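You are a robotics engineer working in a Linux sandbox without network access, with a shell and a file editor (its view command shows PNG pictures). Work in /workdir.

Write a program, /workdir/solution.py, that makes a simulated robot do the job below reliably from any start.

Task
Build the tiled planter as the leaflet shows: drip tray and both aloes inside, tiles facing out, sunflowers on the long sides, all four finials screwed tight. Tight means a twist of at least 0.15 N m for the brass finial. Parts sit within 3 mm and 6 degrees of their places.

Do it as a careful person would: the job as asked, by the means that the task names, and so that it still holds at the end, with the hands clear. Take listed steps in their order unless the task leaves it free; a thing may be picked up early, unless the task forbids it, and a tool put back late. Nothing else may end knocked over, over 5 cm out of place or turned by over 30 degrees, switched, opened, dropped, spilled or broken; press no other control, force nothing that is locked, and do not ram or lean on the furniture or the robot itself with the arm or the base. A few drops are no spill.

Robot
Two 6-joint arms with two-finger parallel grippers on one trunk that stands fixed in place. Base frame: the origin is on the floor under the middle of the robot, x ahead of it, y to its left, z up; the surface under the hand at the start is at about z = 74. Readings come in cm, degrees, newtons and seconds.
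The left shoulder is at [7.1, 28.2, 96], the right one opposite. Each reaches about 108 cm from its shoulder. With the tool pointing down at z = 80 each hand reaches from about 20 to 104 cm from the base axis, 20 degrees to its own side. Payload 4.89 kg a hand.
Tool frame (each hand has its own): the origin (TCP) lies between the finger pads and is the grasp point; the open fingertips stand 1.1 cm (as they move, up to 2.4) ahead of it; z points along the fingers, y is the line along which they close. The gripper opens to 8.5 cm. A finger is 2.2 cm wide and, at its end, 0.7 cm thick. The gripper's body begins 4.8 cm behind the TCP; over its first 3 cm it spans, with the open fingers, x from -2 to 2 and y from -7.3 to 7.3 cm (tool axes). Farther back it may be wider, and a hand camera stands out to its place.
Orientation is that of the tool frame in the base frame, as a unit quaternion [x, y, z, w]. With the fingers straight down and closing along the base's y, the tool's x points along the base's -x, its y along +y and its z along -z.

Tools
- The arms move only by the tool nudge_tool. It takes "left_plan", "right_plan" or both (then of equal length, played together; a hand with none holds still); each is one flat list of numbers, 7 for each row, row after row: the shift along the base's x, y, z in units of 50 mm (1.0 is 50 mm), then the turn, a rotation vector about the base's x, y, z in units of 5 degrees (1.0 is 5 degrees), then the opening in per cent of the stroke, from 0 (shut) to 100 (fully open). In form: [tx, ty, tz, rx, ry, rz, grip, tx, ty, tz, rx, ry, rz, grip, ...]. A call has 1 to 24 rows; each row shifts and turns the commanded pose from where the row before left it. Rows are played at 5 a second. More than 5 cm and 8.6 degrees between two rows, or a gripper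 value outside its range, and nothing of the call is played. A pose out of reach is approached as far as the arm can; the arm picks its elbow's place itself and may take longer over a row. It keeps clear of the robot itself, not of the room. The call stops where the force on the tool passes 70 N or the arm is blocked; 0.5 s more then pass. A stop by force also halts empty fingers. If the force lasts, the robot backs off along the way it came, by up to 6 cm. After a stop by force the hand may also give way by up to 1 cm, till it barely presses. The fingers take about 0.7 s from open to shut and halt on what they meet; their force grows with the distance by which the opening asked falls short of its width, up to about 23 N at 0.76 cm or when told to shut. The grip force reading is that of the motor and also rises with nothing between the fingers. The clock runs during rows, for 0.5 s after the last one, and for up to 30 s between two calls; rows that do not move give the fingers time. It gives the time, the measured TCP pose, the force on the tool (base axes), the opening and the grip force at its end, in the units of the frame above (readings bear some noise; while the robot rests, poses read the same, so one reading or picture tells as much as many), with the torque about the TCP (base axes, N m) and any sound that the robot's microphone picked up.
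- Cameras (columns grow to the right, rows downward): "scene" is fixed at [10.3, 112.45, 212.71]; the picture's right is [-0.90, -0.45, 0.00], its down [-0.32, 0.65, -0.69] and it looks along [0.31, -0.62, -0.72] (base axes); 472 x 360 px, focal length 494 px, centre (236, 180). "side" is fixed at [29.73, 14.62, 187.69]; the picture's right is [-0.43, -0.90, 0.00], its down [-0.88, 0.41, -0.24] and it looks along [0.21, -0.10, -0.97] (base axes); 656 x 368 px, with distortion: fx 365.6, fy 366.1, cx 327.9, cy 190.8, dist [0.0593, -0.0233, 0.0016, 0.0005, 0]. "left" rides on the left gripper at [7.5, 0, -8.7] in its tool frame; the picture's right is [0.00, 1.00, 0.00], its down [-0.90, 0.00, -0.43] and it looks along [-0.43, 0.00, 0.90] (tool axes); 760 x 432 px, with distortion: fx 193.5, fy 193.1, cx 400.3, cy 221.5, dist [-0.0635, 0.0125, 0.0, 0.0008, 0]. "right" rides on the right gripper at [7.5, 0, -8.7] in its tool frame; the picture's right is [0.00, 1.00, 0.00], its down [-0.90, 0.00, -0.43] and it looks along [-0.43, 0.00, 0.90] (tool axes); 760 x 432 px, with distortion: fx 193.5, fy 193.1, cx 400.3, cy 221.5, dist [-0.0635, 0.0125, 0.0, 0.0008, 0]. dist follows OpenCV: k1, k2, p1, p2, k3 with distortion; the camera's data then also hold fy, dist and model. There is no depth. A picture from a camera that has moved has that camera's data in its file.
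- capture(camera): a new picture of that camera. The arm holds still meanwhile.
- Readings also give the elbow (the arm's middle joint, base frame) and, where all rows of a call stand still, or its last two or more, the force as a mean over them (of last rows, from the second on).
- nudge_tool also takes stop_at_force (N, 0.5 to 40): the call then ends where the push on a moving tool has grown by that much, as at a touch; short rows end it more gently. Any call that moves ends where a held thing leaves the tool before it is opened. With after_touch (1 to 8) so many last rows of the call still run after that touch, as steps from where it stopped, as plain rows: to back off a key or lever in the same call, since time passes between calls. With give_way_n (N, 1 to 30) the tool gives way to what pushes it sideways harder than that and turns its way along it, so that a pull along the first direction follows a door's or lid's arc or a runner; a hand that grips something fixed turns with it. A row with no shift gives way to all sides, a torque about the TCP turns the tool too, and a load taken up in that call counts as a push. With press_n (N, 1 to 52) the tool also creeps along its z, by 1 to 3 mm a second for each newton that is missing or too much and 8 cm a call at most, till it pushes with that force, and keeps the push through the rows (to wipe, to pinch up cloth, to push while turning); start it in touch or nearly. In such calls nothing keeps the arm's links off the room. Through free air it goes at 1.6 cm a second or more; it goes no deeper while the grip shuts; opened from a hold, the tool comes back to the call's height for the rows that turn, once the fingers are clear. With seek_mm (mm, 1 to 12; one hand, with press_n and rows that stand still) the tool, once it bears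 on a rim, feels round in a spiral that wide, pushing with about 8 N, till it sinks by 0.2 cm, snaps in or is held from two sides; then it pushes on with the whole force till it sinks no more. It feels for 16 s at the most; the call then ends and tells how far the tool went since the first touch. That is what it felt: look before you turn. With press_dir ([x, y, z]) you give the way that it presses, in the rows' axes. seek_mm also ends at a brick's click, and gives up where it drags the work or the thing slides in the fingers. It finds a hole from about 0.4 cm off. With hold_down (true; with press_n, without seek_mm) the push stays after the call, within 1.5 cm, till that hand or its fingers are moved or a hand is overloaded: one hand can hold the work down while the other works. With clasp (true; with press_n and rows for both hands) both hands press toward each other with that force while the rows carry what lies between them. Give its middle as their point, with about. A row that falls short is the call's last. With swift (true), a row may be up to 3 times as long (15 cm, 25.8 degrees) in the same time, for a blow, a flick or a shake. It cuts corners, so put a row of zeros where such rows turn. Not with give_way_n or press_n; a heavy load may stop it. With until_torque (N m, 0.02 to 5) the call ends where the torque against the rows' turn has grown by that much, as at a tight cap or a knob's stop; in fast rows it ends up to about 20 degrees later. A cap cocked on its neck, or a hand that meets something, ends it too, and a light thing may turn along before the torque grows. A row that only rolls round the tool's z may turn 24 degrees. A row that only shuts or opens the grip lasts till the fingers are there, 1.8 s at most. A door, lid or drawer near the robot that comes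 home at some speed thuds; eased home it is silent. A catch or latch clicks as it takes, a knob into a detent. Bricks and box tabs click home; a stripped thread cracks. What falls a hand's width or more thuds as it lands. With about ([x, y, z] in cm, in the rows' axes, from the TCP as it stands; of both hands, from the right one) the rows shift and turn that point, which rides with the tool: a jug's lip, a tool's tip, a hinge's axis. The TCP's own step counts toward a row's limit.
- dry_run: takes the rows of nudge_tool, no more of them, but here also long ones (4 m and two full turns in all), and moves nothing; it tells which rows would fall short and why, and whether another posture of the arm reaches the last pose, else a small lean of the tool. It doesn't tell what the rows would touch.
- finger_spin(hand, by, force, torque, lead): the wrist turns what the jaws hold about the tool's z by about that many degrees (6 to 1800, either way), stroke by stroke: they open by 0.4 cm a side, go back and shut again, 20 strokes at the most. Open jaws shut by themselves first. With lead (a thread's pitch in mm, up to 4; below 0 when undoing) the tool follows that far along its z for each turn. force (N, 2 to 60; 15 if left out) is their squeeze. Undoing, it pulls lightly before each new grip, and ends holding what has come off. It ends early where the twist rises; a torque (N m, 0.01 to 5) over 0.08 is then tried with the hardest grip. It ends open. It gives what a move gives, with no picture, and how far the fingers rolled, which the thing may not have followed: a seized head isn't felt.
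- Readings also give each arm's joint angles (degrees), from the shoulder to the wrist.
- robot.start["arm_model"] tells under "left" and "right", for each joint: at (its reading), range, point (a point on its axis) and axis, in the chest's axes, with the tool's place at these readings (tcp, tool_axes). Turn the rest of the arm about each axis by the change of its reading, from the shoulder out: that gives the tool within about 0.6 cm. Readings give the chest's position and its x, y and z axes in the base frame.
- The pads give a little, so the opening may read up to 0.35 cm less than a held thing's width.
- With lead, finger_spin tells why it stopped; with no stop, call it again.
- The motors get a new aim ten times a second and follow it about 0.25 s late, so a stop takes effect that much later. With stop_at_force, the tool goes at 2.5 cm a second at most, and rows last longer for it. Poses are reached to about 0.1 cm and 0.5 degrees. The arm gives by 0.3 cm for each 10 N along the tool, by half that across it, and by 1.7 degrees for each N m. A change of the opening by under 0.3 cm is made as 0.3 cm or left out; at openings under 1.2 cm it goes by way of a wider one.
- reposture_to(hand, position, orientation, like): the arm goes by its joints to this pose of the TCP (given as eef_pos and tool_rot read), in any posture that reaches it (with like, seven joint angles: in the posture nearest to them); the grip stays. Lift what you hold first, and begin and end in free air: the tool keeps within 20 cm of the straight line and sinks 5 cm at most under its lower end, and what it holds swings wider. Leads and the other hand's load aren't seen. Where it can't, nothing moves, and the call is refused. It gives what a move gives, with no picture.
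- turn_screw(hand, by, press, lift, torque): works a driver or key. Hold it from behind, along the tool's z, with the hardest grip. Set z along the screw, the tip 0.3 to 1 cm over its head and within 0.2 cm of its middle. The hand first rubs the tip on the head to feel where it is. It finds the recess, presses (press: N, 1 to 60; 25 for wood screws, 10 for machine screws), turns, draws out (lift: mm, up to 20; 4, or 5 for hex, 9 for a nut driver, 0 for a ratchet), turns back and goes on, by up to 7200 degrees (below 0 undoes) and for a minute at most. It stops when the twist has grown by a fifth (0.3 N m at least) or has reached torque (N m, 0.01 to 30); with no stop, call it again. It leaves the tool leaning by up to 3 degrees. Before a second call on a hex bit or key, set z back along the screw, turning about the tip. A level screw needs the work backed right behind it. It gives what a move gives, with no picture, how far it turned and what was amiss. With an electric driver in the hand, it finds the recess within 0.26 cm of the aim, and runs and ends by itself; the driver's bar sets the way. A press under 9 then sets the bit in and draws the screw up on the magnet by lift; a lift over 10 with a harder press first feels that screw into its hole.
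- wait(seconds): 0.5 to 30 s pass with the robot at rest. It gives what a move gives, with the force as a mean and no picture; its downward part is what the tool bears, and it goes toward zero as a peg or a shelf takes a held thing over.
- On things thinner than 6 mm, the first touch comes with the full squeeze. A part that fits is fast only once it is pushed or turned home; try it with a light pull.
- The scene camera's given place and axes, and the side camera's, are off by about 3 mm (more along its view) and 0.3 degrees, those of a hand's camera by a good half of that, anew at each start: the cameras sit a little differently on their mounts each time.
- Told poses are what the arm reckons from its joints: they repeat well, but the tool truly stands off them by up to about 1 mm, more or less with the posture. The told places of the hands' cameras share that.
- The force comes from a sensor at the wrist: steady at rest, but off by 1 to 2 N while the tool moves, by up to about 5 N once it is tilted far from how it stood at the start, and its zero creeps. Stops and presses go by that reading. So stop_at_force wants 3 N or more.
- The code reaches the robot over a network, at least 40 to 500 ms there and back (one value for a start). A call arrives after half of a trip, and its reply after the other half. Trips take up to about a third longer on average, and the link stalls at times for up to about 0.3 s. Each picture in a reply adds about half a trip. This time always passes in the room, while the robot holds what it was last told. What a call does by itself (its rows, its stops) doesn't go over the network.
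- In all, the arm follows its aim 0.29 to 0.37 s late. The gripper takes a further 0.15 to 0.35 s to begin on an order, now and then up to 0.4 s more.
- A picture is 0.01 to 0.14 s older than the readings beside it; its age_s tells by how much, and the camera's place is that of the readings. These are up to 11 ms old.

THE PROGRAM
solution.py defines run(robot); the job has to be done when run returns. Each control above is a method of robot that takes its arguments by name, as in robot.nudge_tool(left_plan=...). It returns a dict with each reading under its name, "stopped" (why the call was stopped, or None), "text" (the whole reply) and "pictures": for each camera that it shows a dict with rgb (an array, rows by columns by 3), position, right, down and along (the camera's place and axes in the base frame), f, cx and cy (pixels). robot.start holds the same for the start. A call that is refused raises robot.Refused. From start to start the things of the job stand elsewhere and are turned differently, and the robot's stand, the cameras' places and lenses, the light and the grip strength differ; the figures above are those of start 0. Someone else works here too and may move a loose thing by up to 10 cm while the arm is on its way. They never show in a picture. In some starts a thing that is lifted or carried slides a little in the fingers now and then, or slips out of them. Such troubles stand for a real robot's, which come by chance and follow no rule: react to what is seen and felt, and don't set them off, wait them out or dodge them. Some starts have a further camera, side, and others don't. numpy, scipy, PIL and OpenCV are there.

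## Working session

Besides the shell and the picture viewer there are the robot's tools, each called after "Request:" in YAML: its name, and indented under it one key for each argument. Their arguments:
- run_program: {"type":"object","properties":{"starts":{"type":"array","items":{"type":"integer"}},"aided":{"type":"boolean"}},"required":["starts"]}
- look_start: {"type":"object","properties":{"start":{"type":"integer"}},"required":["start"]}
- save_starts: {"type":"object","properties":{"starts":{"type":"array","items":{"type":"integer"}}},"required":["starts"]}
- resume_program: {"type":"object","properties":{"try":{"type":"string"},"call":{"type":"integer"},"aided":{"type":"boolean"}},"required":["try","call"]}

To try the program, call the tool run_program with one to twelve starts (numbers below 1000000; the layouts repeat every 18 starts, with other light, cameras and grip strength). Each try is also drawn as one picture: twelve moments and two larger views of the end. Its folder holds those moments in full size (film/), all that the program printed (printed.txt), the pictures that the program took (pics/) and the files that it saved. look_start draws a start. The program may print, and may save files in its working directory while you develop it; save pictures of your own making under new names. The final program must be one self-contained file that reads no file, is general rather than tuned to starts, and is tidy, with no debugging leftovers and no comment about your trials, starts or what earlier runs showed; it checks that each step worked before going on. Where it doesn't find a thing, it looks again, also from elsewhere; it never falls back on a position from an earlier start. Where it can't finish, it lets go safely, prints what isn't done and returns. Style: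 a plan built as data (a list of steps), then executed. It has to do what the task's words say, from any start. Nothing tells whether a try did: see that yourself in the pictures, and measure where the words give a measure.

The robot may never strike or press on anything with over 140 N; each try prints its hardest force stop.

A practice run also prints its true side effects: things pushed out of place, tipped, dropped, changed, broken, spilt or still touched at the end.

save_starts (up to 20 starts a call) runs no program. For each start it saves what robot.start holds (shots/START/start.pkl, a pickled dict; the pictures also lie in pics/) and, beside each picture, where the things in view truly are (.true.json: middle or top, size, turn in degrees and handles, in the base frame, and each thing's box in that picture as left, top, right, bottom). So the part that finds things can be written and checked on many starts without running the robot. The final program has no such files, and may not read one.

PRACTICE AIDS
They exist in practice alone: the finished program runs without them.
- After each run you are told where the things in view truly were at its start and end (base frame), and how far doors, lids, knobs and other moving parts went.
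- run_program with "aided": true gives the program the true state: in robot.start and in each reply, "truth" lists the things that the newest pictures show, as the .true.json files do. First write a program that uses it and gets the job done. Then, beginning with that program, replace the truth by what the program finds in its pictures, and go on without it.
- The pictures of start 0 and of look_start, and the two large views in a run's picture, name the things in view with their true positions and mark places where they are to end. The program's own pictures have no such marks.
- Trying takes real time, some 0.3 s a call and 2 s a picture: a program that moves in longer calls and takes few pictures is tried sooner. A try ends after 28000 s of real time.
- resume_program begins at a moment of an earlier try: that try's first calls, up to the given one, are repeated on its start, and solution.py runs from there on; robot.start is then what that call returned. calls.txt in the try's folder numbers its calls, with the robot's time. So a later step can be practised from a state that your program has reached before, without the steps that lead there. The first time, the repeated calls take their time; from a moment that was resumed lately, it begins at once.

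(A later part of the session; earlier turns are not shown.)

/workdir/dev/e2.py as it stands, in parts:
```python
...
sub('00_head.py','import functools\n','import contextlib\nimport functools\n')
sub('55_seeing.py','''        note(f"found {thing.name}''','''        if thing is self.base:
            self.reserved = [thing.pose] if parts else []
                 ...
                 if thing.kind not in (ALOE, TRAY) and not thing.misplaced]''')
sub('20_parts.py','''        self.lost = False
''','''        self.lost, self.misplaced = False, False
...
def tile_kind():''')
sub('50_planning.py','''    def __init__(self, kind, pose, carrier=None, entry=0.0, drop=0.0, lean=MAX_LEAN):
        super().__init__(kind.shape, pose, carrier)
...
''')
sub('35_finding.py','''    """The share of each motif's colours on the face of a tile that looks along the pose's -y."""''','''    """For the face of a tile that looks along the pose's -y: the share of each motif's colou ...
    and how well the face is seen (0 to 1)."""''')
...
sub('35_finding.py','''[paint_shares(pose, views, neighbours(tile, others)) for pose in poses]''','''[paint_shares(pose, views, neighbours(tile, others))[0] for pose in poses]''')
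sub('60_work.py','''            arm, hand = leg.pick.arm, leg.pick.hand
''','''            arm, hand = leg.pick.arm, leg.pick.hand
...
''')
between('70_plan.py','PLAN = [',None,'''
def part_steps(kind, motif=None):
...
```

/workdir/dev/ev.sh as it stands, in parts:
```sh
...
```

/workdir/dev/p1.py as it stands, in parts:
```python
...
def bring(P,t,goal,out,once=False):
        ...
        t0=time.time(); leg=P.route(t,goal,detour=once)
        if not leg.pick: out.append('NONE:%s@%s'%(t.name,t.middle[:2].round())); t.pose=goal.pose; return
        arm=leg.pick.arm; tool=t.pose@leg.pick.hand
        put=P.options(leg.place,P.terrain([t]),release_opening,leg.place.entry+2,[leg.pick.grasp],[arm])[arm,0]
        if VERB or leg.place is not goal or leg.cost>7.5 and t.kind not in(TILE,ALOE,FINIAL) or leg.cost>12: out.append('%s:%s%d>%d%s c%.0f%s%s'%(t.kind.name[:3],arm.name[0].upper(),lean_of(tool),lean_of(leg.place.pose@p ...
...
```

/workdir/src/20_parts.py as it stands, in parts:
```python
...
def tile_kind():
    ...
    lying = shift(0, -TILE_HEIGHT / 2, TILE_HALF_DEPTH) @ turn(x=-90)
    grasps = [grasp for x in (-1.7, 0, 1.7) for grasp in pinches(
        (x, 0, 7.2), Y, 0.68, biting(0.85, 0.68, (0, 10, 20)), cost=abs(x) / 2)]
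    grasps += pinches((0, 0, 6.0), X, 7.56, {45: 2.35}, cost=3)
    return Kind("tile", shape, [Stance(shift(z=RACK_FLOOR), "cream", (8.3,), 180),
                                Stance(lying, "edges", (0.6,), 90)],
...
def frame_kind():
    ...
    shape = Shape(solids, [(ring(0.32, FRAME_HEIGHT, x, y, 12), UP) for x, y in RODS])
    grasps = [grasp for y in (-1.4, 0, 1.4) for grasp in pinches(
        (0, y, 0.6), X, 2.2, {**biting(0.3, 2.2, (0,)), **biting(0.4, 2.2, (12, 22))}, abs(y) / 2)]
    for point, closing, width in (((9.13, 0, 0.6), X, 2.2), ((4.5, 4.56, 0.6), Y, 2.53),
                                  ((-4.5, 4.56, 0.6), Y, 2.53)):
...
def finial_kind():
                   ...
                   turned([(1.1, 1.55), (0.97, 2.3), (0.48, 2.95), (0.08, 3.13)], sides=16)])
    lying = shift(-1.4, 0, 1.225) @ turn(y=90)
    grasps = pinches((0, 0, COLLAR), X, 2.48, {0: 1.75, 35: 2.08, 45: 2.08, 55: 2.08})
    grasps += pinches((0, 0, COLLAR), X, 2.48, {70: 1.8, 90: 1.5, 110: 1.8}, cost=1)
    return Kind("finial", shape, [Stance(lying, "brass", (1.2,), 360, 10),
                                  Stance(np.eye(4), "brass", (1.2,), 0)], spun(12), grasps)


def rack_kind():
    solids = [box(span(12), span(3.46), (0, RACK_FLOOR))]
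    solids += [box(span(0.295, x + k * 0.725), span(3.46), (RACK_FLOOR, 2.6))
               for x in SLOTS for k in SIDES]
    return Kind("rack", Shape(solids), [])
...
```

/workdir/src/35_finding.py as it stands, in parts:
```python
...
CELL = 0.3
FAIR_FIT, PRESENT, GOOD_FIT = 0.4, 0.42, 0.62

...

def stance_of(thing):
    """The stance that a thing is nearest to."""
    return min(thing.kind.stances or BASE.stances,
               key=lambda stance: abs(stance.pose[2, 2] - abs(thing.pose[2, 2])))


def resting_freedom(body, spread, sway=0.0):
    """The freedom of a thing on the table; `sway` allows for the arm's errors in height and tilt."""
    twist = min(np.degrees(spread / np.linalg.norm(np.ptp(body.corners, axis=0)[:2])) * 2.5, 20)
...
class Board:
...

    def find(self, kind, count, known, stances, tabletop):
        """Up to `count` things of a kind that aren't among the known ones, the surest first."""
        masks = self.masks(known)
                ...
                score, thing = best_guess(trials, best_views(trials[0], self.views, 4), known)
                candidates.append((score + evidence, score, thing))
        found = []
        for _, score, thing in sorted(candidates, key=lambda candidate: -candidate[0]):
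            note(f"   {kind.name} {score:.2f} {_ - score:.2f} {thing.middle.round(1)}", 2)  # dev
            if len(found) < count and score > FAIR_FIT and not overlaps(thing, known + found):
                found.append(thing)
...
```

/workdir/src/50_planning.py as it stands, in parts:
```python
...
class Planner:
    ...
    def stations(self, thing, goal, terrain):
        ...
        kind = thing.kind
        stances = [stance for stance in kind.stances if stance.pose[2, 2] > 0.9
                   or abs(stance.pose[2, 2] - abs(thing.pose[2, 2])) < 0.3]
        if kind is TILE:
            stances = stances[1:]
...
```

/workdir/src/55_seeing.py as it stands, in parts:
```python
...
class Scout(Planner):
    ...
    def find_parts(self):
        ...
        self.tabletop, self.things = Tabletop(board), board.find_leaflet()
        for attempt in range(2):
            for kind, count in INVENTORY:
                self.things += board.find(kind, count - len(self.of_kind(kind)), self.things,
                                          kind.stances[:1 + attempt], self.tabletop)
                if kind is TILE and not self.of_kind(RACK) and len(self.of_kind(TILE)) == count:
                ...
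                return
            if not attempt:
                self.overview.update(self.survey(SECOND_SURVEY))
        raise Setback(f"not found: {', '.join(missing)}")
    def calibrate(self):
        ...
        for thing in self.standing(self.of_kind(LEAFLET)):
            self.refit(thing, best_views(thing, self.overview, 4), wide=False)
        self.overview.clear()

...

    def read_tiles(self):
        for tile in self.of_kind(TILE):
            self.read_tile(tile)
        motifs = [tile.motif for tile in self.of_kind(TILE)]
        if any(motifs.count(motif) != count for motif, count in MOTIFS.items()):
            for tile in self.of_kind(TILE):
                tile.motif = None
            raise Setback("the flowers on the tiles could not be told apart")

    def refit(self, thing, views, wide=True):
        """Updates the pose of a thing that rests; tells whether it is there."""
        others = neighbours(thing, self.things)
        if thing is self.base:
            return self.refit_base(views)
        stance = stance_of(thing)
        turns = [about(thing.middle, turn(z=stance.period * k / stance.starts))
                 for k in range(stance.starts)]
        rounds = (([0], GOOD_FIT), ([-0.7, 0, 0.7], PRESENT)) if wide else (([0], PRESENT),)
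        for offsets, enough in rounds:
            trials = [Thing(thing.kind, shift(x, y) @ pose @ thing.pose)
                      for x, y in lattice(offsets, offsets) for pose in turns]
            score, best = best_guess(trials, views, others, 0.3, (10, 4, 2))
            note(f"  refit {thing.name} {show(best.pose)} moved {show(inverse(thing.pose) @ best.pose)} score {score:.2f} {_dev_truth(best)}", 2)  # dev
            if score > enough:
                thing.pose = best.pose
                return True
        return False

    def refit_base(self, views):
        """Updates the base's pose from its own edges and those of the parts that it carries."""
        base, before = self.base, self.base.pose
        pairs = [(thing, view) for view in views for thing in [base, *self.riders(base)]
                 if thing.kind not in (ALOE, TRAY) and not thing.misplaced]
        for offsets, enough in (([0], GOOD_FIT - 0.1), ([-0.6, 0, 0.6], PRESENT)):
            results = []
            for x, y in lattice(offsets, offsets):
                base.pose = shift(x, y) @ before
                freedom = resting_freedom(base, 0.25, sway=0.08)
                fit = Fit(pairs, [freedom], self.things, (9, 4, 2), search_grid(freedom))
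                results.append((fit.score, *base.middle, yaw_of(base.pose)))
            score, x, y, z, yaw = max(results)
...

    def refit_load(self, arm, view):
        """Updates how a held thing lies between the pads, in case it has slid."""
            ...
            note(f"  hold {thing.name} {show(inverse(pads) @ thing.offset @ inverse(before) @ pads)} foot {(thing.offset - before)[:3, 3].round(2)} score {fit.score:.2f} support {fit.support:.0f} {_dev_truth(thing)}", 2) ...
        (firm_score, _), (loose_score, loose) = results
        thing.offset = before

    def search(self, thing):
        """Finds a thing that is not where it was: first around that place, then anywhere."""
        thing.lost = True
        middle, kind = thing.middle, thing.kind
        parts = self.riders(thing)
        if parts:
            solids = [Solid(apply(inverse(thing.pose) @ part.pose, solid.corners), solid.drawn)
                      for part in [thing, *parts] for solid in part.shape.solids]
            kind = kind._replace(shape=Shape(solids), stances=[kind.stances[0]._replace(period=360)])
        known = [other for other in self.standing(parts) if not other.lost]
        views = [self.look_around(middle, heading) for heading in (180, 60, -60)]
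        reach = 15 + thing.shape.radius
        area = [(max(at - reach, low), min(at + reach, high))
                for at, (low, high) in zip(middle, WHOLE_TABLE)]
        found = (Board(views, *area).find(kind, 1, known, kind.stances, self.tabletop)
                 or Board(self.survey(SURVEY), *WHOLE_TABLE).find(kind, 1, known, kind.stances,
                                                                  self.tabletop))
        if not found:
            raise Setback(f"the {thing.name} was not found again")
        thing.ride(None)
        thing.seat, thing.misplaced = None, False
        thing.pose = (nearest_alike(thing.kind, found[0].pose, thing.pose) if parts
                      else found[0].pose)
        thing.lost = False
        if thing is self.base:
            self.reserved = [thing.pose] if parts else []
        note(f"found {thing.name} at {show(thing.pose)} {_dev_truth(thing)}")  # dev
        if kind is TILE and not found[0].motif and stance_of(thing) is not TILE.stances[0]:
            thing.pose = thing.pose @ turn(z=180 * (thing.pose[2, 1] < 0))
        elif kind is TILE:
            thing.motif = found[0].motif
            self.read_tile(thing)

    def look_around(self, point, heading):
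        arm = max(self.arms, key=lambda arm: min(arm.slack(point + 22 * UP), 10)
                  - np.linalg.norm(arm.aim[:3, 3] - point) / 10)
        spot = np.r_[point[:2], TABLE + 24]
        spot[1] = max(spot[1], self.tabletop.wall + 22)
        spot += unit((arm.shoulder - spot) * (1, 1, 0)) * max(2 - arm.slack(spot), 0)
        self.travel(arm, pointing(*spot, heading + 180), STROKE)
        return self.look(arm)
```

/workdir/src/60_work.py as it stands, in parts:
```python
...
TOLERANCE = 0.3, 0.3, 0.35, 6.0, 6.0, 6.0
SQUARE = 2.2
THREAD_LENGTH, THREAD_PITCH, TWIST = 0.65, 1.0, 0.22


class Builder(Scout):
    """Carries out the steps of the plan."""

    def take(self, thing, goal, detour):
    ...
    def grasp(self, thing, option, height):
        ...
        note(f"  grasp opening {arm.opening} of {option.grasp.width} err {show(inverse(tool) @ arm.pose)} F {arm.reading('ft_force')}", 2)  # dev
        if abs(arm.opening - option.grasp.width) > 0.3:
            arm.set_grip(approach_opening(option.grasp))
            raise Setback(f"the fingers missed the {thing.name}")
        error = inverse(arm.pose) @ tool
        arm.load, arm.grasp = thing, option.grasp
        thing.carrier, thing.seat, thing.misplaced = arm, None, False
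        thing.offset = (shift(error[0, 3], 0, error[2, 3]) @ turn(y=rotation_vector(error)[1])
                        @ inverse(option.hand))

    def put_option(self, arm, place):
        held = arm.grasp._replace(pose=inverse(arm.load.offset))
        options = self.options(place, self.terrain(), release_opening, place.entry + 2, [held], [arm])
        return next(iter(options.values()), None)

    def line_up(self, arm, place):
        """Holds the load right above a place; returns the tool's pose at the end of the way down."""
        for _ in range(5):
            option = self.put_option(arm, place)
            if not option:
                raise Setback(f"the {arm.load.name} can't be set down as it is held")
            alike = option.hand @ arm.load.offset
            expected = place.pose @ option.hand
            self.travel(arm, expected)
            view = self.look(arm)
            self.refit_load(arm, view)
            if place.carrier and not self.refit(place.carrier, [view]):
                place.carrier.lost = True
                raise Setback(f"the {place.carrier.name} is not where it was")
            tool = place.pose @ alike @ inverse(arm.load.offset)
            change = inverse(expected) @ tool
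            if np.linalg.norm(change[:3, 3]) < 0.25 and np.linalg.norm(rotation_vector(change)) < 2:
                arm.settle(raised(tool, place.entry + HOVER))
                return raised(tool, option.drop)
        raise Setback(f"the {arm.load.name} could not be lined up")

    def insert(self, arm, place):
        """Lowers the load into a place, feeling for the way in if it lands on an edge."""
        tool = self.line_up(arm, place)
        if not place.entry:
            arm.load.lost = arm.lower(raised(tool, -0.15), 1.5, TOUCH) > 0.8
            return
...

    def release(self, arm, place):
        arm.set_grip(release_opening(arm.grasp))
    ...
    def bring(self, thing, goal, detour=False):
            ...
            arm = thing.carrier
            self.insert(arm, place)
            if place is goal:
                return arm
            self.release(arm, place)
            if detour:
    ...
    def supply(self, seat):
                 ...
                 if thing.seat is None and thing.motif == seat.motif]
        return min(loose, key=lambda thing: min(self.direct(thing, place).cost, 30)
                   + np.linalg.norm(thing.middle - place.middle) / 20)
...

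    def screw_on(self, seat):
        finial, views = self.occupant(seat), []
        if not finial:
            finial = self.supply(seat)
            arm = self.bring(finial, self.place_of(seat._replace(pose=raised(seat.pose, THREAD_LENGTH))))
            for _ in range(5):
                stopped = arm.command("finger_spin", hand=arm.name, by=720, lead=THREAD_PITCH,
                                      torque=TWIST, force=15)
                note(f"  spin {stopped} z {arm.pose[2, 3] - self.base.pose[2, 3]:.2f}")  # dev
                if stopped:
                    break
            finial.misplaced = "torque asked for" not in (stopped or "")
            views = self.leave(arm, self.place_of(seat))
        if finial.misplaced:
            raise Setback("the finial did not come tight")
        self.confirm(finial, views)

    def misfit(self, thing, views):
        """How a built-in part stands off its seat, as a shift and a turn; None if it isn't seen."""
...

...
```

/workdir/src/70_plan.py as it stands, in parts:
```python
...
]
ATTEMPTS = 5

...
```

```bash
cd /workdir/dev; W=160 ./ev.sh 016_start33 "no way to bring" 14 0; for s in 32 39 40 41 42; do echo $s; grep -h -B1 -A0 "shut on nothing" ../runs/016_start$s/log.txt | cut -c1-200 | head -3; done
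```

```text
256 found post at [45.64,0.06,74.0][0,0,73.6] TRUTH d[-0.16,0.06,0] yaw -0 tilt 0/0
256 take post [45.64,0.06,74.0][0,0,73.6] right lean 0 cost 1.3 to [56.53,-1.14,75.83][0,0,178.3]
259 MISMATCH grooved post [42.1,-8.0,78.1] yaw -92.0 tilt 0 by 8.8
259   refit post [45.69,-0.02,74.0][0,0,73.7] moved [-0.06,-0.07,0][0,0,0.1] score 0.85 TRUTH d[-0.11,-0.02,0] yaw -0 tilt 0/0
262   grasp opening 2.39 of 2.4 err [-0.03,-0.01,0.05][-0.2,0,-0.3] F [-0.8 -0.3  0.5]
265   hold post [-0.04,-0.06,-0.01][0.5,-0.2,-0.2] foot [-0.06 -0.12 -0.01] score 0.70 TRUTH d[-0.08,-0.07,0.02] yaw 0 tilt 1/0
265   hold post [-0.23,-0.06,0.21][0.5,0.7,-0.2] foot [-0.16 -0.11  0.21] score 0.75 TRUTH d[0.07,-0.07,-0.2] yaw 0 tilt 1/1
265   base [65.6,-6.05,74.0][0,0,178.2] moved [-0.06,0.07,0][0,0,-0.2] z -0.00 score 0.72 TRUTH d[-0.1,-0.05,0.05] yaw 0 tilt 0/0
269   insert post left 10.45 lateral [0.04 0.04] F [-0.7  0.3 -0.3] TRUTH d[-0.16,0.03,-0.02] yaw -0 tilt 1/0
270   seek None lateral [-0.04  0.14  2.35]
271   insert post left 0.03 lateral [-0.03  0.13] F [ 0.8 -2.9  1.8] TRUTH d[-0.07,0,-0.04] yaw -0 tilt 1/1
275   base [65.64,-6.1,74.0][0,0,178.1] moved [-0.05,0.05,0][0,0,-0.1] z -0.04 score 0.67 TRUTH d[-0.06,-0.1,0.05] yaw 0 tilt 0/0
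275   misfit post [-0.1,0.02,-0.1][0,-0.1,-0.7] score [0.82,0.73,0.51,0.45] TRUTH d[-0.15,-0.13,0.03] yaw 0 tilt 0/0
275 == 12 fit post 6 of 6 t678.4 cpu 53 mem 190
275 SETBACK fit post 6 of 6: there is no way to bring the post to its place 
32
39
40
[2251 c705 p139]   insert finial left 0.28 lateral [-0.01  0.33] F [-0.5  0.4  0.9] 
[2315 c706 p139]     right finge ['hand', 'by', 'lead', 'torqu', 'force'] t1987.2 [80.23, -4.03, 88.67][-71.6, 164.5, 0.9] o0.0 F[-0.2, 0.8, 0.7] M[-0.12, -0.03, -0.02] the grip shut on nothing ['hear
[2315 c706 p139]   spin the grip shut on nothing z 14.67
41
42
```

```bash
cd /workdir/dev; export OMP_NUM_THREADS=1; grep -n "post" ../runs/016_start33/log.txt | grep -E "c2[0-5][0-9] |c[0-9]{1,2} " | grep -E "take|found|SETBACK|MISM|\]    post" | sed -e 's/^[0-9]*:\[[0-9]* //' | cut -c1-140 | tail -32; python3 - <<'E'
from lib import *
d=pickle.load(open('/workdir/runs/016_start33/step12.pkl','rb'))
for t in d['things']:
    if t[0]=='post': print(t[1][:3,3].round(1),t[2:])
print([(o['centre']) for o in truth(33%18) if 'post' in o['name']])
E
```

```text
c57 p22]    post 0.42 0.56 [107.1  -7.2  75.2]
c57 p22]    post 0.39 0.59 [45.9 -0.2 78.1]
c57 p22]    post 0.30 0.54 [101.   -6.2  75.2]
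c57 p22]    post 0.28 0.55 [99.9 -9.1 75.2]
c57 p22]    post 0.33 0.48 [103.7 -12.5  75.2]
c57 p22]    post 0.31 0.48 [102.8  -8.6  75.2]
c57 p22]    post 0.30 0.47 [102.5  -5.5  78.1]
c57 p22]    post 0.31 0.46 [102.6  -2.6  78.1]
c57 p22]    post 0.29 0.47 [99.7 -8.7 78.1]
c57 p22]    post 0.35 0.39 [103.  -15.7  78.1]
c57 p22]    post 0.31 0.39 [102.8 -12.2  78.1]
c57 p22]    post 0.16 0.54 [106.3  22.1  75.2]
c57 p22]    post 0.31 0.37 [100.4 -16.5  78.1]
c57 p22]    post 0.00 0.53 [106.3   3.6  75.2]
c57 p22]    post 0.00 0.53 [104.5  -0.3  75.2]
c57 p22]    post 0.12 0.35 [102.4  21.5  78.1]
c203 p52] take post [55.3, 30.57, 74.0][0.0, 0.0, 33.3] left lean 0 cost 1.3 to [65.46, -10.57, 75.83][0.0, 0.0, 178.2]
c223 p55] take post [57.42, 39.64, 74.0][0.0, 0.0, 16.1] left lean 0 cost 1.2 to [56.58, -1.18, 75.83][0.0, 0.0, 178.1]
c240 p57] SETBACK fit post 5 of 6: the post does not go in 
c256 p61]    post 0.67 0.55 [45.6  0.1 78.1]
c256 p61]    post 0.71 0.45 [42.  -8.  78.1]
c256 p61]    post 0.21 0.31 [47.4  1.7 75.2]
c256 p61]    post 0.25 0.21 [44.6 -8.4 75.2]
c256 p61]    post 0.25 0.15 [ 60.9 -12.9  78.1]
c256 p61]    post 0.24 0.14 [38.4 -5.3 78.1]
c256 p61]    post 0.25 0.13 [37.2 -1.5 75.2]
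c256 p61]    post 0.21 0.17 [ 37.7 -13.9  78.1]
c256 p61]    post 0.22 0.11 [37.8 -1.  78.1]
c256 p61]    post 0.17 0.11 [ 38.1 -13.8  75.2]
c256 p61] found post at [45.64, 0.06, 74.0][0.0, 0.0, 73.6] TRUTH d[-0.16, 0.06, 0.0] yaw -0 tilt 0/0
c256 p61] take post [45.64, 0.06, 74.0][0.0, 0.0, 73.6] right lean 0 cost 1.3 to [56.53, -1.14, 75.83][0.0, 0.0, 178.3]
c259 p62] MISMATCH grooved post [42.1, -8.0, 78.1] yaw -92.0 tilt 0 by 8.8
[-9.1  4.6  1.8] (1, None, 4, False, False)
[ 0.  -4.6  1.8] (1, None, 5, False, False)
[-9.1 -4.6  1.8] (1, None, 3, False, False)
[-0.   4.6  1.8] (1, None, 6, False, False)
[ 9.2 -4.6  1.8] (1, None, 7, False, False)
[107.2 -11.3  75.2] (None, None, None, False, False)
[[63.3, 5.2, 78.1], [57.5, 39.7, 78.1], [73.2, 7.7, 78.1], [45.8, 0.0, 78.1], [60.4, 32.6, 78.1], [55.4, 30.6, 78.1]]
```

```bash
cd /workdir/dev; export OMP_NUM_THREADS=1; python3 - <<'E'
import re,glob,collections,numpy as np
R=collections.defaultdict(list); S=collections.defaultdict(list); I=collections.defaultdict(list)
N=dict(base=1,tray=1,aloe=2,tile=6,post=6,frame=1,finial=4)
for f in sorted(glob.glob('../runs/016_*/log.txt')):
    seen=collections.Counter(); last=None; k=0
    for l in open(f):
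        m=re.search(r' c(\d+) p(\d+)\]   refit (?:\w+ )?(\w+) \[.*score (\S+)',l)
        if m and int(m.group(2))>23: R[m.group(3)].append(float(m.group(4)))
        m=re.search(r' c(\d+) p(\d+)\]   base .*score (\S+)',l)
        if m and int(m.group(2))>23: R['base'].append(float(m.group(3)))
        m=re.search(r' c(\d+) p(\d+)\]    (\w+) (\d\.\d\d) (\d\.\d\d)',l)
        if m:
            key=(m.group(1),m.group(3)); k=k+1 if key==last else 0; last=key
            if int(m.group(2))<=12: (I[m.group(3)+('' if k<N[m.group(3)] else ' next')]).append((float(m.group(4)),float(m.group(5)))) if k<=N[m.group(3)] else 0
            elif int(m.group(2))>23 and k<2: S[m.group(3)+str(k)].append(m.group(4)[1:]+'+'+m.group(5)[1:])
for k,v in R.items(): print('refit',k,len(v),np.percentile(v,[0,5,25,50]).round(2))
for k,v in I.items(): v=np.array(v); print('init',k,np.percentile(v[:,0],[0,10,50,100]).round(2),np.percentile(v[:,1],[0,10,50,100]).round(2))
for k,v in S.items(): print('search',k,' '.join(v[:22]))
E
```

```text
refit finial 141 [0.09 0.41 0.48 0.59]
refit base 656 [0.2  0.48 0.56 0.61]
refit tray 23 [0.16 0.17 0.45 0.58]
refit aloe 30 [0.72 0.74 0.81 0.84]
refit post 107 [0.4  0.6  0.7  0.81]
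refit tile 88 [0.65 0.73 0.83 0.86]
refit rack 17 [0.56 0.56 0.64 0.7 ]
refit frame 26 [0.41 0.42 0.46 0.55]
init base [0.51 0.51 0.56 0.61] [0.26 0.29 0.31 0.36]
init base next [0.2  0.22 0.26 0.29] [0.27 0.27 0.3  0.33]
init tray [0.44 0.49 0.55 0.6 ] [0.79 0.8  0.85 0.88]
init tray next [0.08 0.09 0.13 0.21] [0.22 0.27 0.3  0.37]
init aloe [0.37 0.48 0.62 0.73] [0.46 0.49 0.5  0.56]
init aloe next [0.28 0.28 0.32 0.36] [0.49 0.51 0.54 0.58]
init tile [0.42 0.49 0.6  0.8 ] [0.53 0.62 0.74 0.88]
init tile next [0.12 0.15 0.22 0.3 ] [0.27 0.27 0.46 0.64]
init post [0.39 0.49 0.56 0.73] [0.56 0.6  0.65 0.76]
init post next [0.21 0.22 0.27 0.42] [0.46 0.47 0.51 0.58]
init frame [0.54 0.54 0.65 0.69] [0.4  0.43 0.46 0.5 ]
init frame next [0.36 0.38 0.45 0.54] [0.21 0.22 0.24 0.27]
init finial [0.46 0.51 0.58 0.71] [0.51 0.59 0.7  0.87]
init finial next [0.23 0.25 0.31 0.35] [0.11 0.11 0.11 0.14]
search tile0 .43+.55 .78+.33 .71+.35 .83+.37 .71+.37 .84+.55 .75+.32 .75+.36 .75+.24 .72+.23 .74+.39 .81+.44 .69+.31 .80+.36
search tile1 .37+.60 .17+.49 .18+.49 .08+.62 .44+.62 .39+.16 .09+.60 .51+.34 .10+.64 .11+.63 .27+.26 .47+.13 .23+.70 .33+.66
search base0 .71+.38 .32+.17 .22+.30 .31+.16 .22+.29 .36+.18 .22+.29 .31+.17 .23+.29 .18+.16 .15+.21 .19+.15 .14+.22 .19+.15 .14+.22
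search base1 .22+.18 .27+.16 .22+.22 .25+.15 .23+.23 .25+.16 .23+.22 .24+.16 .23+.23 .15+.16 .12+.22 .14+.16 .11+.22 .13+.17 .12+.22
search tray0 .60+.89 .53+.91 .60+.93
search tray1 .10+.34 .15+.28 .10+.27
search aloe0 .71+.55
search aloe1 .33+.61
search post0 .76+.70 .67+.55 .71+.63 .70+.62 .66+.70 .65+.66 .64+.63
search post1 .23+.54 .71+.45 .27+.38 .34+.34 .26+.51 .38+.34 .39+.34
search finial0 .68+.81 .69+.81 .72+.81 .77+.62 .57+.83 .69+.66 .71+.63 .70+.70 .64+.45 .57+.77 .70+.54 .69+.74 .66+.72 .66+.73 .67+.92 .56+.92 .63+.92 .67+.80
search finial1 .71+.76 .70+.74 .60+.91 .54+.70 .60+.71 .56+.73 .55+.71 .54+.78 .63+.41 .58+.63 .59+.64 .70+.69 .70+.64 .69+.65 .64+.86 .66+.80 .67+.82 .52+.81
search frame0 .76+.50 .67+.50 .68+.52
search frame1 .49+.27 .43+.35 .42+.30
```

```bash
cd /workdir/dev; export OMP_NUM_THREADS=1; cp -r ../src /workdir/dev/src016; python3 - <<'E'
from lib import *
b,arm,v,d=look('016_start36',493)
b.tabletop=Tabletop.__new__(Tabletop); b.tabletop.__dict__=pickle.load(open('/workdir/runs/016_start36/top.pkl','rb'))[0]
T=b.terrain(); seat=SEATS[15]; P=b.base.pose@seat.pose
for y,leans in ((1.4,(22,28,34)),(1.6,(17,22,28)),(1.8,(12,17,22)),(2.0,(8,12))):
  for lean in leans:
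    gs=pinches((0,y,0.6),X,2.2,biting(0.4,2.2,(lean,))); out=set()
    for g in gs:
        if g.pose[1,2]>0: continue
        pts=apply(P@g.pose,gripper(release_opening(g)).skin)[None]
        own=FRAME.shape.distance(apply(g.pose,gripper(approach_opening(g)).skin)).min()
        out.add('%+d:'%np.degrees(np.arcsin(-g.pose[1,2]))+'/'.join('%.1f'%T.shortfall(pts,m)[0] for m in(0.05,0.2,0.5))+' own %.2f'%own)
    print(y,sorted(out)[0],end=' | ')
  print()
E
grep -ho "'heard[^]]*" ../runs/016_start*/log.txt | cut -c1-90 | sed 's/[0-9.]\+/#/g' | sort | uniq -c | sort -rn | head; grep -h "hold frame" ../runs/016_start*/log.txt | awk 'NR%2==0' | sed 's/^[^]]*\]//' | cut -c1-90 | head -14
```

```text
1.4 +22:0.6/1.0/1.9 own 0.32 | 1.4 +28:-2.4/0.7/1.6 own 0.20 | 1.4 +34:-2.6/-2.2/1.1 own 0.07 | 
1.6 +17:-1.3/1.0/1.9 own 0.24 | 1.6 +22:-2.1/0.9/1.8 own 0.20 | 1.6 +28:-2.4/-2.1/1.3 own 0.14 | 
1.8 +12:-0.8/1.2/2.1 own 0.21 | 1.8 +17:-1.5/0.9/1.8 own 0.16 | 1.8 +22:-2.2/-2.1/1.4 own 0.10 | 
2.0 +8:-0.6/1.2/2.1 own 0.04 | 2.0 +12:-1.1/-0.8/1.8 own 0.01 | 
      1 'heard: thud', 'fingers rolled: #', 'strokes: #'
   hold frame [0.02, 0.03, 0.21][-0.3, 7.2, -0.1] foot [0.16 0.04 0.37] score 0.70 support
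   hold frame [0.01, -0.02, -0.18][-0.1, 0.4, 0.1] foot [ 0.01 -0.03 -0.17] score 0.77 sup
   hold frame [0.14, 0.03, -0.12][-0.1, 0.3, 0.1] foot [ 0.15  0.04 -0.13] score 0.74 supp
   hold frame [0.13, 0.05, -0.13][0.1, -0.9, 0.3] foot [ 0.1   0.06 -0.11] score 0.67 supp
   hold frame [-0.04, -0.11, -0.18][0.1, 0.1, 0.1] foot [-0.03 -0.1  -0.18] score 0.78 sup
   hold frame [0.08, 0.06, -0.14][0.2, 0.2, -0.1] foot [ 0.08  0.05 -0.14] score 0.73 supp
   hold frame [-0.01, -0.08, -0.17][0.4, 0.3, 0.0] foot [-0.01 -0.09 -0.17] score 0.57 sup
   hold frame [-0.0, -0.05, -0.21][-0.1, 0.3, 0.1] foot [ 0.   -0.05 -0.21] score 0.83 sup
   hold frame [-0.12, -0.0, -0.09][0.1, 0.2, -0.1] foot [-0.12 -0.   -0.09] score 0.85 sup
   hold frame [-0.06, -0.03, -0.08][0.2, 0.1, -0.1] foot [-0.06 -0.03 -0.08] score 0.70 su
   hold frame [-0.02, -0.06, -0.19][0.0, 0.2, -0.0] foot [-0.01 -0.06 -0.19] score 0.72 su
   hold frame [0.02, 0.05, -0.12][-0.4, 0.4, -0.1] foot [ 0.03  0.05 -0.11] score 0.78 sup
```

```bash
cd /workdir/dev; export OMP_NUM_THREADS=1; cat > /tmp/e.py <<'E'
import sys; sys.path.insert(0,'/workdir/dev')
from ed import *
P='20_parts.py'
between(P,'    grasps = [grasp for x in (-1.7, 0, 1.7) for grasp in pinches(\n        (x, 0, 7.2)','    return Kind("tile"','''    width = 2 * TILE_HALF_WIDTH
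    grasps = pinches((0, 0, 6.35), X, width, dict.fromkeys((0, 12, 24), fingertip(width)), cost=-10)
    grasps += pinches((0, 0, 6.0), X, width, {45: 2.35}, cost=3)
    grasps += pinches((0, 0, 7.2), Y, 0.68, biting(0.85, 0.68, (0, 10, 20)), cost=3)
''')
between(P,'    grasps = [grasp for y in (-1.4, 0, 1.4)','    for point, closing, width in','''    grasps = pinches((0, 0, 0.6), X, 2.2, biting(0.4, 2.2, (0, 12, 22)))
    for y in (-1.7, 1.7):
        grasps += pinches((0, y, 0.6), X, 2.2, biting(0.4, 2.2, (17, 23, 28)), cost=1)
''')
between(P,'    lying = shift(-1.4, 0, 1.225) @ turn(y=90)','def rack_kind','''    lying = shift(-1.4, 0, 1.225) @ turn(y=90)
    tipped = turn(y=110) @ shift(z=-1.4)
    tipped = raised(tipped, -apply(tipped, shape.corners)[:, 2].min())
    grasps = pinches((0, 0, COLLAR), X, 2.48, {0: 1.55, 35: 2.08, 45: 2.08, 55: 2.08})
    grasps += pinches((0, 0, COLLAR), X, 2.48, {70: 1.8, 90: 1.5, 110: 1.8}, cost=1)
    stances = [Stance(lying, "brass", (1.2,), 360, 10), Stance(np.eye(4), "brass", (1.2,), 0),
               Stance(tipped, "brass", (1.2,), 360, 10)]
    return Kind("finial", shape, stances, spun(12), grasps)


''')
F='35_finding.py'
sub(F,'FAIR_FIT, PRESENT, GOOD_FIT = 0.4, 0.42, 0.62','FAINT_FIT, FAIR_FIT, SURE_FIT, GOOD_FIT = 0.33, 0.4, 0.5, 0.62')
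between(F,'def stance_of','def resting_freedom','''def stance_of(thing):
    """The stance that a thing is nearest to."""
    ups = (thing.pose @ np.array(thing.kind.turns))[:, 2, :3]
    return max(thing.kind.stances or BASE.stances,
               key=lambda stance: abs(ups @ stance.pose[2, :3]).max())


''')
sub(F,'''    def find(self, kind, count, known, stances, tabletop):
        """Up to `count` things of a kind that aren't among the known ones, the surest first."""''','''    def find(self, kind, count, known, stances, tabletop, least):
        """Up to `count` things of a kind that aren't among the known ones, the surest first."""''')
sub(F,'candidates.append((score + evidence, score, thing))','candidates.append((score + evidence / 2, score, thing))')
sub(F,'{_ - score:.2f} {thing.middle','{2 * (_ - score):.2f} {thing.middle')
sub(F,'len(found) < count and score > FAIR_FIT and','len(found) < count and score > least and')
S='55_seeing.py'
sub(S,'''        for attempt in range(2):
            for kind, count in INVENTORY:
                self.things += board.find(kind, count - len(self.of_kind(kind)), self.things,
                                          kind.stances[:1 + attempt], self.tabletop)''','''        for stances, least in ((1, FAIR_FIT), (1, FAINT_FIT), (3, FAINT_FIT)):
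            for kind, count in INVENTORY:
                self.things += board.find(kind, count - len(self.of_kind(kind)), self.things,
                                          kind.stances[:stances], self.tabletop, least)''')
sub(S,"            if not attempt:\n","            if least == FAIR_FIT:\n")
sub(S,'''            self.refit(thing, best_views(thing, self.overview, 4), wide=False)
''','''            found = self.refit(thing, best_views(thing, self.overview, 4), FAIR_FIT)
            thing.lost = not found and thing.kind is not RACK
''')
between(S,'    def read_tiles','    def refit_load','''    def read_tiles(self):
        loose = [tile for tile in self.of_kind(TILE) if not tile.seat]
        for tile in loose:
            self.read_tile(tile)
        motifs = [tile.motif for tile in self.of_kind(TILE)]
        if any(motifs.count(motif) != count for motif, count in MOTIFS.items()):
            for tile in loose:
                tile.lost = not tile.motif
                if motifs.count(tile.motif) > MOTIFS.get(tile.motif, 0):
                    tile.motif = None
            raise Setback("the flowers on the tiles could not be told apart")

    def refit(self, thing, views, least=None):
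        """Updates the pose of a thing that rests; tells whether it is there."""
        if thing is self.base:
            return self.refit_base(views)
        kind, stance, others = thing.kind, stance_of(thing), neighbours(thing, self.things)
        poses = [[about(thing.middle, turn(z=stance.period * k / stance.starts)) @ thing.pose
                  for k in range(stance.starts)]]
        least = least or (FAINT_FIT if kind.shape.radius > 8 else SURE_FIT)
        for offsets, enough in (([0], GOOD_FIT), ([-0.7, 0, 0.7], least)):
            results = [best_guess([Thing(kind, shift(x, y) @ pose) for pose in group
                                   for x, y in lattice(offsets, offsets)], views, others, 0.3, (10, 4, 2))
                       for group in poses]
            score, best = max(results, key=lambda result: result[0] + 0.04 * (result is results[0]))
            note(f"  refit {thing.name} {show(best.pose)} moved {show(inverse(thing.pose) @ best.pose)} score {score:.2f} {[round(float(r[0]), 2) for r in results[1:] and results]} {_dev_truth(best)}", 2)  # dev
            if score > enough:
                thing.pose = best.pose
                return True
            poses += [[guess.pose for guess in guesses(kind, [other], *thing.middle[:2], 0)]
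                      for other in kind.stances if kind is FINIAL and other is not stance]
        return False

    def refit_base(self, views, without=None):
        """Updates the base's pose from its own edges and those of the parts that it carries."""
        base, before = self.base, self.base.pose
        pairs = [(thing, view) for view in views for thing in [base, *self.riders(base)]
                 if thing.kind not in (ALOE, TRAY) and not thing.misplaced and thing is not without]
        for offsets, enough in (([0], SURE_FIT), ([-0.6, 0, 0.6], FAIR_FIT)):
            results = []
            for x, y in lattice(offsets, offsets):
                base.pose = shift(x, y) @ before
                freedom = resting_freedom(base, 0.25, sway=0.08)
                fit = Fit(pairs, [freedom], self.things, (9, 4, 2), search_grid(freedom))
                results.append((fit.score, *base.middle, yaw_of(base.pose)))
            score, x, y, z, yaw = max(results)
            base.pose = placed(x, y, TABLE, yaw) if score > enough else before
            note(f"  base {show(base.pose)} moved {show(inverse(before) @ base.pose)} z {z - TABLE - 6.15:.2f} score {score:.2f} support {fit.support:.0f} {_dev_truth(base)}", 2)  # dev
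            if score > enough:
                return True
        return False

''')
sub(S,'''        (firm_score, _), (loose_score, loose) = results
        thing.offset = before
''','''        (firm_score, _), (loose_score, loose) = results
        twist = rotation_vector(loose @ inverse(before))[1]
        slid = thing.kind in (TILE, FRAME) and abs(twist) > 2 and loose_score > firm_score + 0.05
        thing.offset = loose if slid else before
        if slid: note(f"  SLID {thing.name} {twist:.1f}")  # dev
''')
between(S,'    def search(self','    def look_around','''    def search(self, thing):
        """Finds a thing that is not where it was: first around that place, then anywhere."""
        kind = self.loaded_kind(thing)
        known = [other for other in self.standing([thing, *self.riders(thing)])
                 if not other.lost and not (other.kind is RACK and kind is TILE)]
        least = FAIR_FIT if thing is self.base else SURE_FIT
        for spot in self.likely_spots(thing, kind, known):
            views = [self.look_around(spot, heading) for heading in (180, 60, -60)]
            reach = 15 + thing.shape.radius
            area = [(max(at - reach, low), min(at + reach, high))
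                    for at, (low, high) in zip(spot, WHOLE_TABLE)]
            for found in Board(views, *area).find(kind, 1, known, kind.stances, self.tabletop, least):
                return self.adopt(thing, found)
        thing.lost = False
        raise Setback(f"the {thing.name} was not found again")

    def loaded_kind(self, thing):
        """A thing's kind, with the shape that it has together with the parts on it."""
        parts = [part for part in self.riders(thing) if not part.misplaced]
        if not parts:
            return thing.kind
        shape = Shape([Solid(apply(inverse(thing.pose) @ part.pose, solid.corners), solid.drawn)
                       for part in [thing, *parts] for solid in part.shape.solids])
        tops = {round(part.corners[:, 2].max() - TABLE - 0.3) for part in parts if part.kind is not ALOE}
        stance = Stance(np.eye(4), "edges", (0.9, 1.8, *tops), 360)
        return thing.kind._replace(shape=shape, stances=[stance])

    def likely_spots(self, thing, kind, known):
        yield thing.middle
        board = Board(self.survey(SURVEY), *WHOLE_TABLE)
        for candidate in board.find(kind, 3, known, kind.stances, self.tabletop, FAINT_FIT):
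            yield candidate.middle

    def adopt(self, thing, found):
        """Takes over the pose at which a lost thing was found."""
        loaded = bool(self.riders(thing))
        thing.ride(None)
        thing.pose = nearest_alike(thing.kind, found.pose, thing.pose) if loaded else found.pose
        thing.seat, thing.misplaced, thing.lost = None, False, False
        note(f"found {thing.name} at {show(thing.pose)} {_dev_truth(thing)}")  # dev
        if thing is self.base:
            self.reserved = [thing.pose] if loaded else []
        elif thing.kind is TILE and stance_of(thing) is TILE.stances[0]:
            thing.motif = found.motif
            self.read_tile(thing)
        elif thing.kind is TILE and not found.motif:
            thing.pose = thing.pose @ turn(z=180 * (thing.pose[2, 1] < 0))

''')
L='50_planning.py'
sub(L,'''        stances = [stance for stance in kind.stances if stance.pose[2, 2] > 0.9
                   or abs(stance.pose[2, 2] - abs(thing.pose[2, 2])) < 0.3]
''','''        upright = stance_of(thing).pose[2, 2] > 0.9
        stances = [stance for stance in kind.stances[:2] if stance.pose[2, 2] > 0.9 or not upright]
''')
W='60_work.py'
sub(W,'''SQUARE = 2.2
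''','''SQUARE = 2.2

# Where a tile is tried next if it lands on an edge: along it, across it, and turned.
PROBES = [(side * x, side * y, side * yaw) for x, y, yaw in (
    (0, 0.13, 0), (0.11, 0, 0), (0.11, 0.14, 0), (-0.11, 0.14, 0), (0, 0.28, 0), (0, 0, 1.4),
    (0, 0.44, 0)) for side in SIDES]
''')
sub(W,'''            if not leg.pick:
                raise Setback(''','''            if not leg.pick:
                thing.lost = not thing.seat
                raise Setback(''')
between(W,'        if abs(arm.opening - option.grasp.width) > 0.3:','    def release(self','''        if abs(arm.opening - option.grasp.width) > 0.3:
            arm.set_grip(approach_opening(option.grasp))
            thing.lost = not thing.seat
            raise Setback(f"the fingers missed the {thing.name}")
        error = inverse(arm.pose) @ tool
        arm.load, arm.grasp = thing, option.grasp
        thing.carrier, thing.seat, thing.misplaced = arm, None, False
        thing.offset = (shift(error[0, 3], 0, error[2, 3]) @ turn(y=rotation_vector(error)[1])
                        @ inverse(option.grasp.pose))

    def put_option(self, arm, place):
        options = self.options(place, self.terrain(), release_opening, place.entry + 2,
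                               [arm.grasp], [arm])
        return next(iter(options.values()), None)

    def line_up(self, arm, place):
        """Holds the load right above a place; returns the tool's pose at the end of the way down."""
        option = None
        for _ in range(5):
            option = self.put_option(arm, place) or option
            if not option:
                raise Setback(f"the {arm.load.name} can't be set down as it is held")
            alike = option.hand @ inverse(arm.grasp.pose)
            expected = place.pose @ alike @ inverse(arm.load.offset)
            self.travel(arm, expected)
            view = self.look(arm)
            self.refit_load(arm, view)
            if place.carrier and not self.refit(place.carrier, [view]):
                place.carrier.lost = place.carrier is self.base
                raise Setback(f"the {place.carrier.name} is not where it was")
            tool = place.pose @ alike @ inverse(arm.load.offset)
            change = inverse(expected) @ tool
            if np.linalg.norm(change[:3, 3]) < 0.25 and np.linalg.norm(rotation_vector(change)) < 2:
                for post in [p for p in self.of_kind(POST) if place.seat and place.kind is TILE and np.linalg.norm(p.middle - place.middle) < 6]: keep = self.base.pose; e = self.misfit(post, [view]); self.base.pose = keep; note(f"  groove {apply(inverse(place.pose), post.middle)[0]:.0f} {None if e is None else np.r_[apply(turn(z=-yaw_of(place.offset)), e[:3])[:2], e[5]].round(2).tolist()} tool x along tile y {(inverse(place.pose) @ tool)[1, 0]:.0f}", 2)  # dev
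                arm.settle(raised(tool, place.entry + HOVER))
                return raised(tool, option.drop)
        raise Setback(f"the {arm.load.name} could not be lined up")

    def insert(self, arm, place):
        """Lowers the load into a place, feeling for the way in if it lands on an edge."""
        tool = self.line_up(arm, place)
        if not place.entry:
            arm.lower(raised(tool, -0.15), 1.5, TOUCH)
            return
        mouth = arm.aim[2, 3] - HOVER
        left = self.sink(arm, tool, mouth)
        enough = min(0.45 * place.entry, 0.6)
        for x, y, yaw in PROBES if place.kind is TILE else ():
            if left > enough:
                beside = place.pose @ placed(x, y, 0, yaw) @ inverse(place.pose) @ tool
                arm.glide(raised(arm.aim, 0.7))
                arm.settle(raised(beside, arm.aim[2, 3] - beside[2, 3]))
                note(f"  probe {x} {y} {yaw}", 2)  # dev
                left = self.sink(arm, tool, mouth)
        before = np.inf
        while enough < left < before - 0.2:
            arm.play([arm.aim] * 3, press_n=6, seek_mm=3, press_dir=[0, 0, -1])
            note(f"  seek {arm.link.readings['stopped']} lateral {(arm.pose - tool)[:3, 3].round(2)}")  # dev
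            before, left = left, self.sink(arm, tool, mouth)
        if left > max(enough, min(0.4 * place.entry, 2.5)):
            raise Setback(f"the {arm.load.name} does not go in")

    def sink(self, arm, tool, mouth):
        """Lowers the load gently past the mouth and then firmly on; returns the height left."""
        inside = max(tool[2, 3], mouth - 0.45)
        if arm.aim[2, 3] > inside + 0.3:
            arm.lower(raised(arm.aim, inside - arm.aim[2, 3]), 1.2, TOUCH)
        if arm.aim[2, 3] < inside + 0.2:
            arm.lower(raised(arm.aim, tool[2, 3] - arm.aim[2, 3] - 0.15), 0.6, PUSH)
        self.check_grip(arm)
        left = arm.pose[2, 3] - tool[2, 3]
        note(f"  insert {arm.load.name} left {left:.2f} lateral {(arm.pose - tool)[:2, 3].round(2)} F {arm.reading('ft_force')} {_dev_truth(arm.load)}", 1 if left > 0.3 else 2)  # dev
        return left

''')
sub(W,'''        self.insert(arm, place)
        self.release(arm, place)
        thing.lost = True
''','''        self.insert(arm, place)
        thing.lost = not self.refit(thing, self.leave(arm, place))
''')
sub(W,'min(self.direct(thing, place).cost, 30)','min(self.direct(thing, place).cost, 40)')
between(W,'    def screw_on','    def misfit','''    def screw_on(self, seat):
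        start = self.place_of(seat._replace(pose=raised(seat.pose, THREAD_LENGTH)))
        finial, views = self.occupant(seat), []
        if finial and finial.misplaced:
            self.take(finial, start, False)
            self.spin(finial.carrier, -1)
            self.set_down(finial.carrier)
        if not self.occupant(seat):
            finial = self.supply(seat)
            arm = self.bring(finial, start)
            tight = "torque asked for" in self.spin(arm, 1)
            views = self.leave(arm, self.place_of(seat))
            finial.misplaced = not tight
        self.confirm(finial, views)
        if finial.misplaced:
            raise Setback("the finial did not come tight")

    def spin(self, arm, sense):
        """Turns the finial in a hand down or up its thread, and returns why that ended."""
        for _ in range(5):
            stopped = arm.command("finger_spin", hand=arm.name, by=720 * sense, force=15,
                                  lead=THREAD_PITCH * sense, torque=TWIST if sense > 0 else 3 * TWIST)
            note(f"  spin {stopped} z {arm.pose[2, 3] - self.base.pose[2, 3]:.2f}")  # dev
            if stopped:
                break
        if sense < 0:
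            arm.set_grip(0.0)
            self.check_grip(arm)
            if arm.glide(raised(arm.aim, 1.0), 0.15, stop_at_force=PUSH):
                self.release(arm, self.place_of(seat_under(arm.load)))
                raise Setback("the finial does not come off")
        return stopped or ""

''')
sub(W,'''        if not self.refit_base(views):
            return None
        seated''','''        if not self.refit_base(views, thing):
            return None
        seated''')
sub(W,"thing.lost = self.refit_base(views)\n","thing.lost = self.refit_base(views, thing)\n")
N='70_plan.py'
sub(N,'FRAME_SEAT - SILL_TOP, 2.0,\n           25, "sunflower")','FRAME_SEAT - SILL_TOP, 4.2,\n           25, "sunflower")')
sub(N,'FRAME_SEAT - SILL_TOP, 2.0, 25, "daisy")','FRAME_SEAT - SILL_TOP, 4.2, 25, "daisy")')
sub(N,'ROD_TOP - FRAME_SEAT, 1.5)','ROD_TOP - FRAME_SEAT, 0.4)')
sub(N,'ATTEMPTS = 5','ATTEMPTS = 10')
E
python3 /tmp/e.py; grep -n "PRESENT" ../src/*
(python3 p1.py 0 1 2 3 4 5 6 7 8 > o1.txt 2>&1 &  python3 p1.py 9 10 11 12 13 14 15 16 17 > o2.txt 2>&1; wait); cat o1.txt o2.txt | sed -e 's/fin:[^;]*; //g; s/SQ [0-9,]*; //g' | cut -c1-330
```

```text
0 24s site [0. 0.]/0 (2s); |clear; fin:L54>34@76,36 c11
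1 36s site [-4.5  1.5]/60 (1s); |clear; |; fra:R23>23 c10; fin:R54>34@68,-30 c11
2 25s site [-10.5   6. ]/70 (1s); |clear; pos:L0>0@62,-8 c2; |clear; |; til:L0>0 c18 d1.7; fra:R12>12@94,-32 c14; fra:R27>27 c11; fin:R54>35@66,-20 c11
3 24s site [-12.   3.]/-90 (1s); |clear; alo:R31>31@74,-14 c9; |clear; pos:R0>0@84,-16 c0; |; pos:L12>12 c10 d1.0; fra:R12>12 c10; fin:L54>34@64,34 c10
4 31s site [-3.   4.5]/-60 (1s); |; til:L0>0 c16 d1.6; fra:R23>23 c10; fin:R44>45@60,-36 c12
5 18s site [-9.  6.]/-10 (1s); |clear; |clear; |; fin:R54>34@48,-10 c11
6 37s site [0. 0.]/0 (1s); |clear; |clear; fra:R16>17 c8; fin:L54>35@50,-2 c11
7 23s site [-1.5  1.5]/0 (1s); |clear; |; fra:R23>23 c10; fin:L54>34@54,10 c11
8 32s site [1.5 1.5]/20 (1s); |; tra:R23>23 c10; fra:R28>28 c9; fin:R54>34@50,-28 c10
9 37s site [0. 0.]/0 (2s); |clear; fra:R23>23 c8; fin:R45>45@48,-24 c11
10 34s site [-1.5  3. ]/0 (1s); |; fra:R27>27 c11; fin:R45>45@72,-12 c12
11 17s site [-6.  3.]/-30 (1s); |clear; |; fra:R27>28 c11; fin:R54>34@60,-26 c10
12 24s site [1.5 3. ]/-10 (1s); |; til:L20>20 c17 d1.0; til:L0>0 c17 d1.6; fra:R0>0 c8 d0.3; fin:L54>34@62,38 c10
13 35s site [-4.5  1.5]/-50 (1s); |clear; alo:R30>31@64,-24 c8; |clear; |clear; |; fra:R27>27 c9; fin:R44>45@54,-32 c11
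14 25s site [-10.5   0. ]/-30 (1s); |clear; alo:R30>31@76,-32 c8; |clear; |; fra:R27>28 c10; fin:L45>45@58,22 c11
15 29s site [0. 0.]/0 (1s); |clear; fra:R23>23 c9; fin:L54>34@68,34 c12
16 32s site [0. 0.]/0 (1s); fra:R0>0 c8 d0.4; fin:R54>34@48,-18 c11
17 25s site [-7.5 -1.5]/10 (2s); |clear; |; fra:R23>23 c9; fin:L44>44@58,10 c17
```

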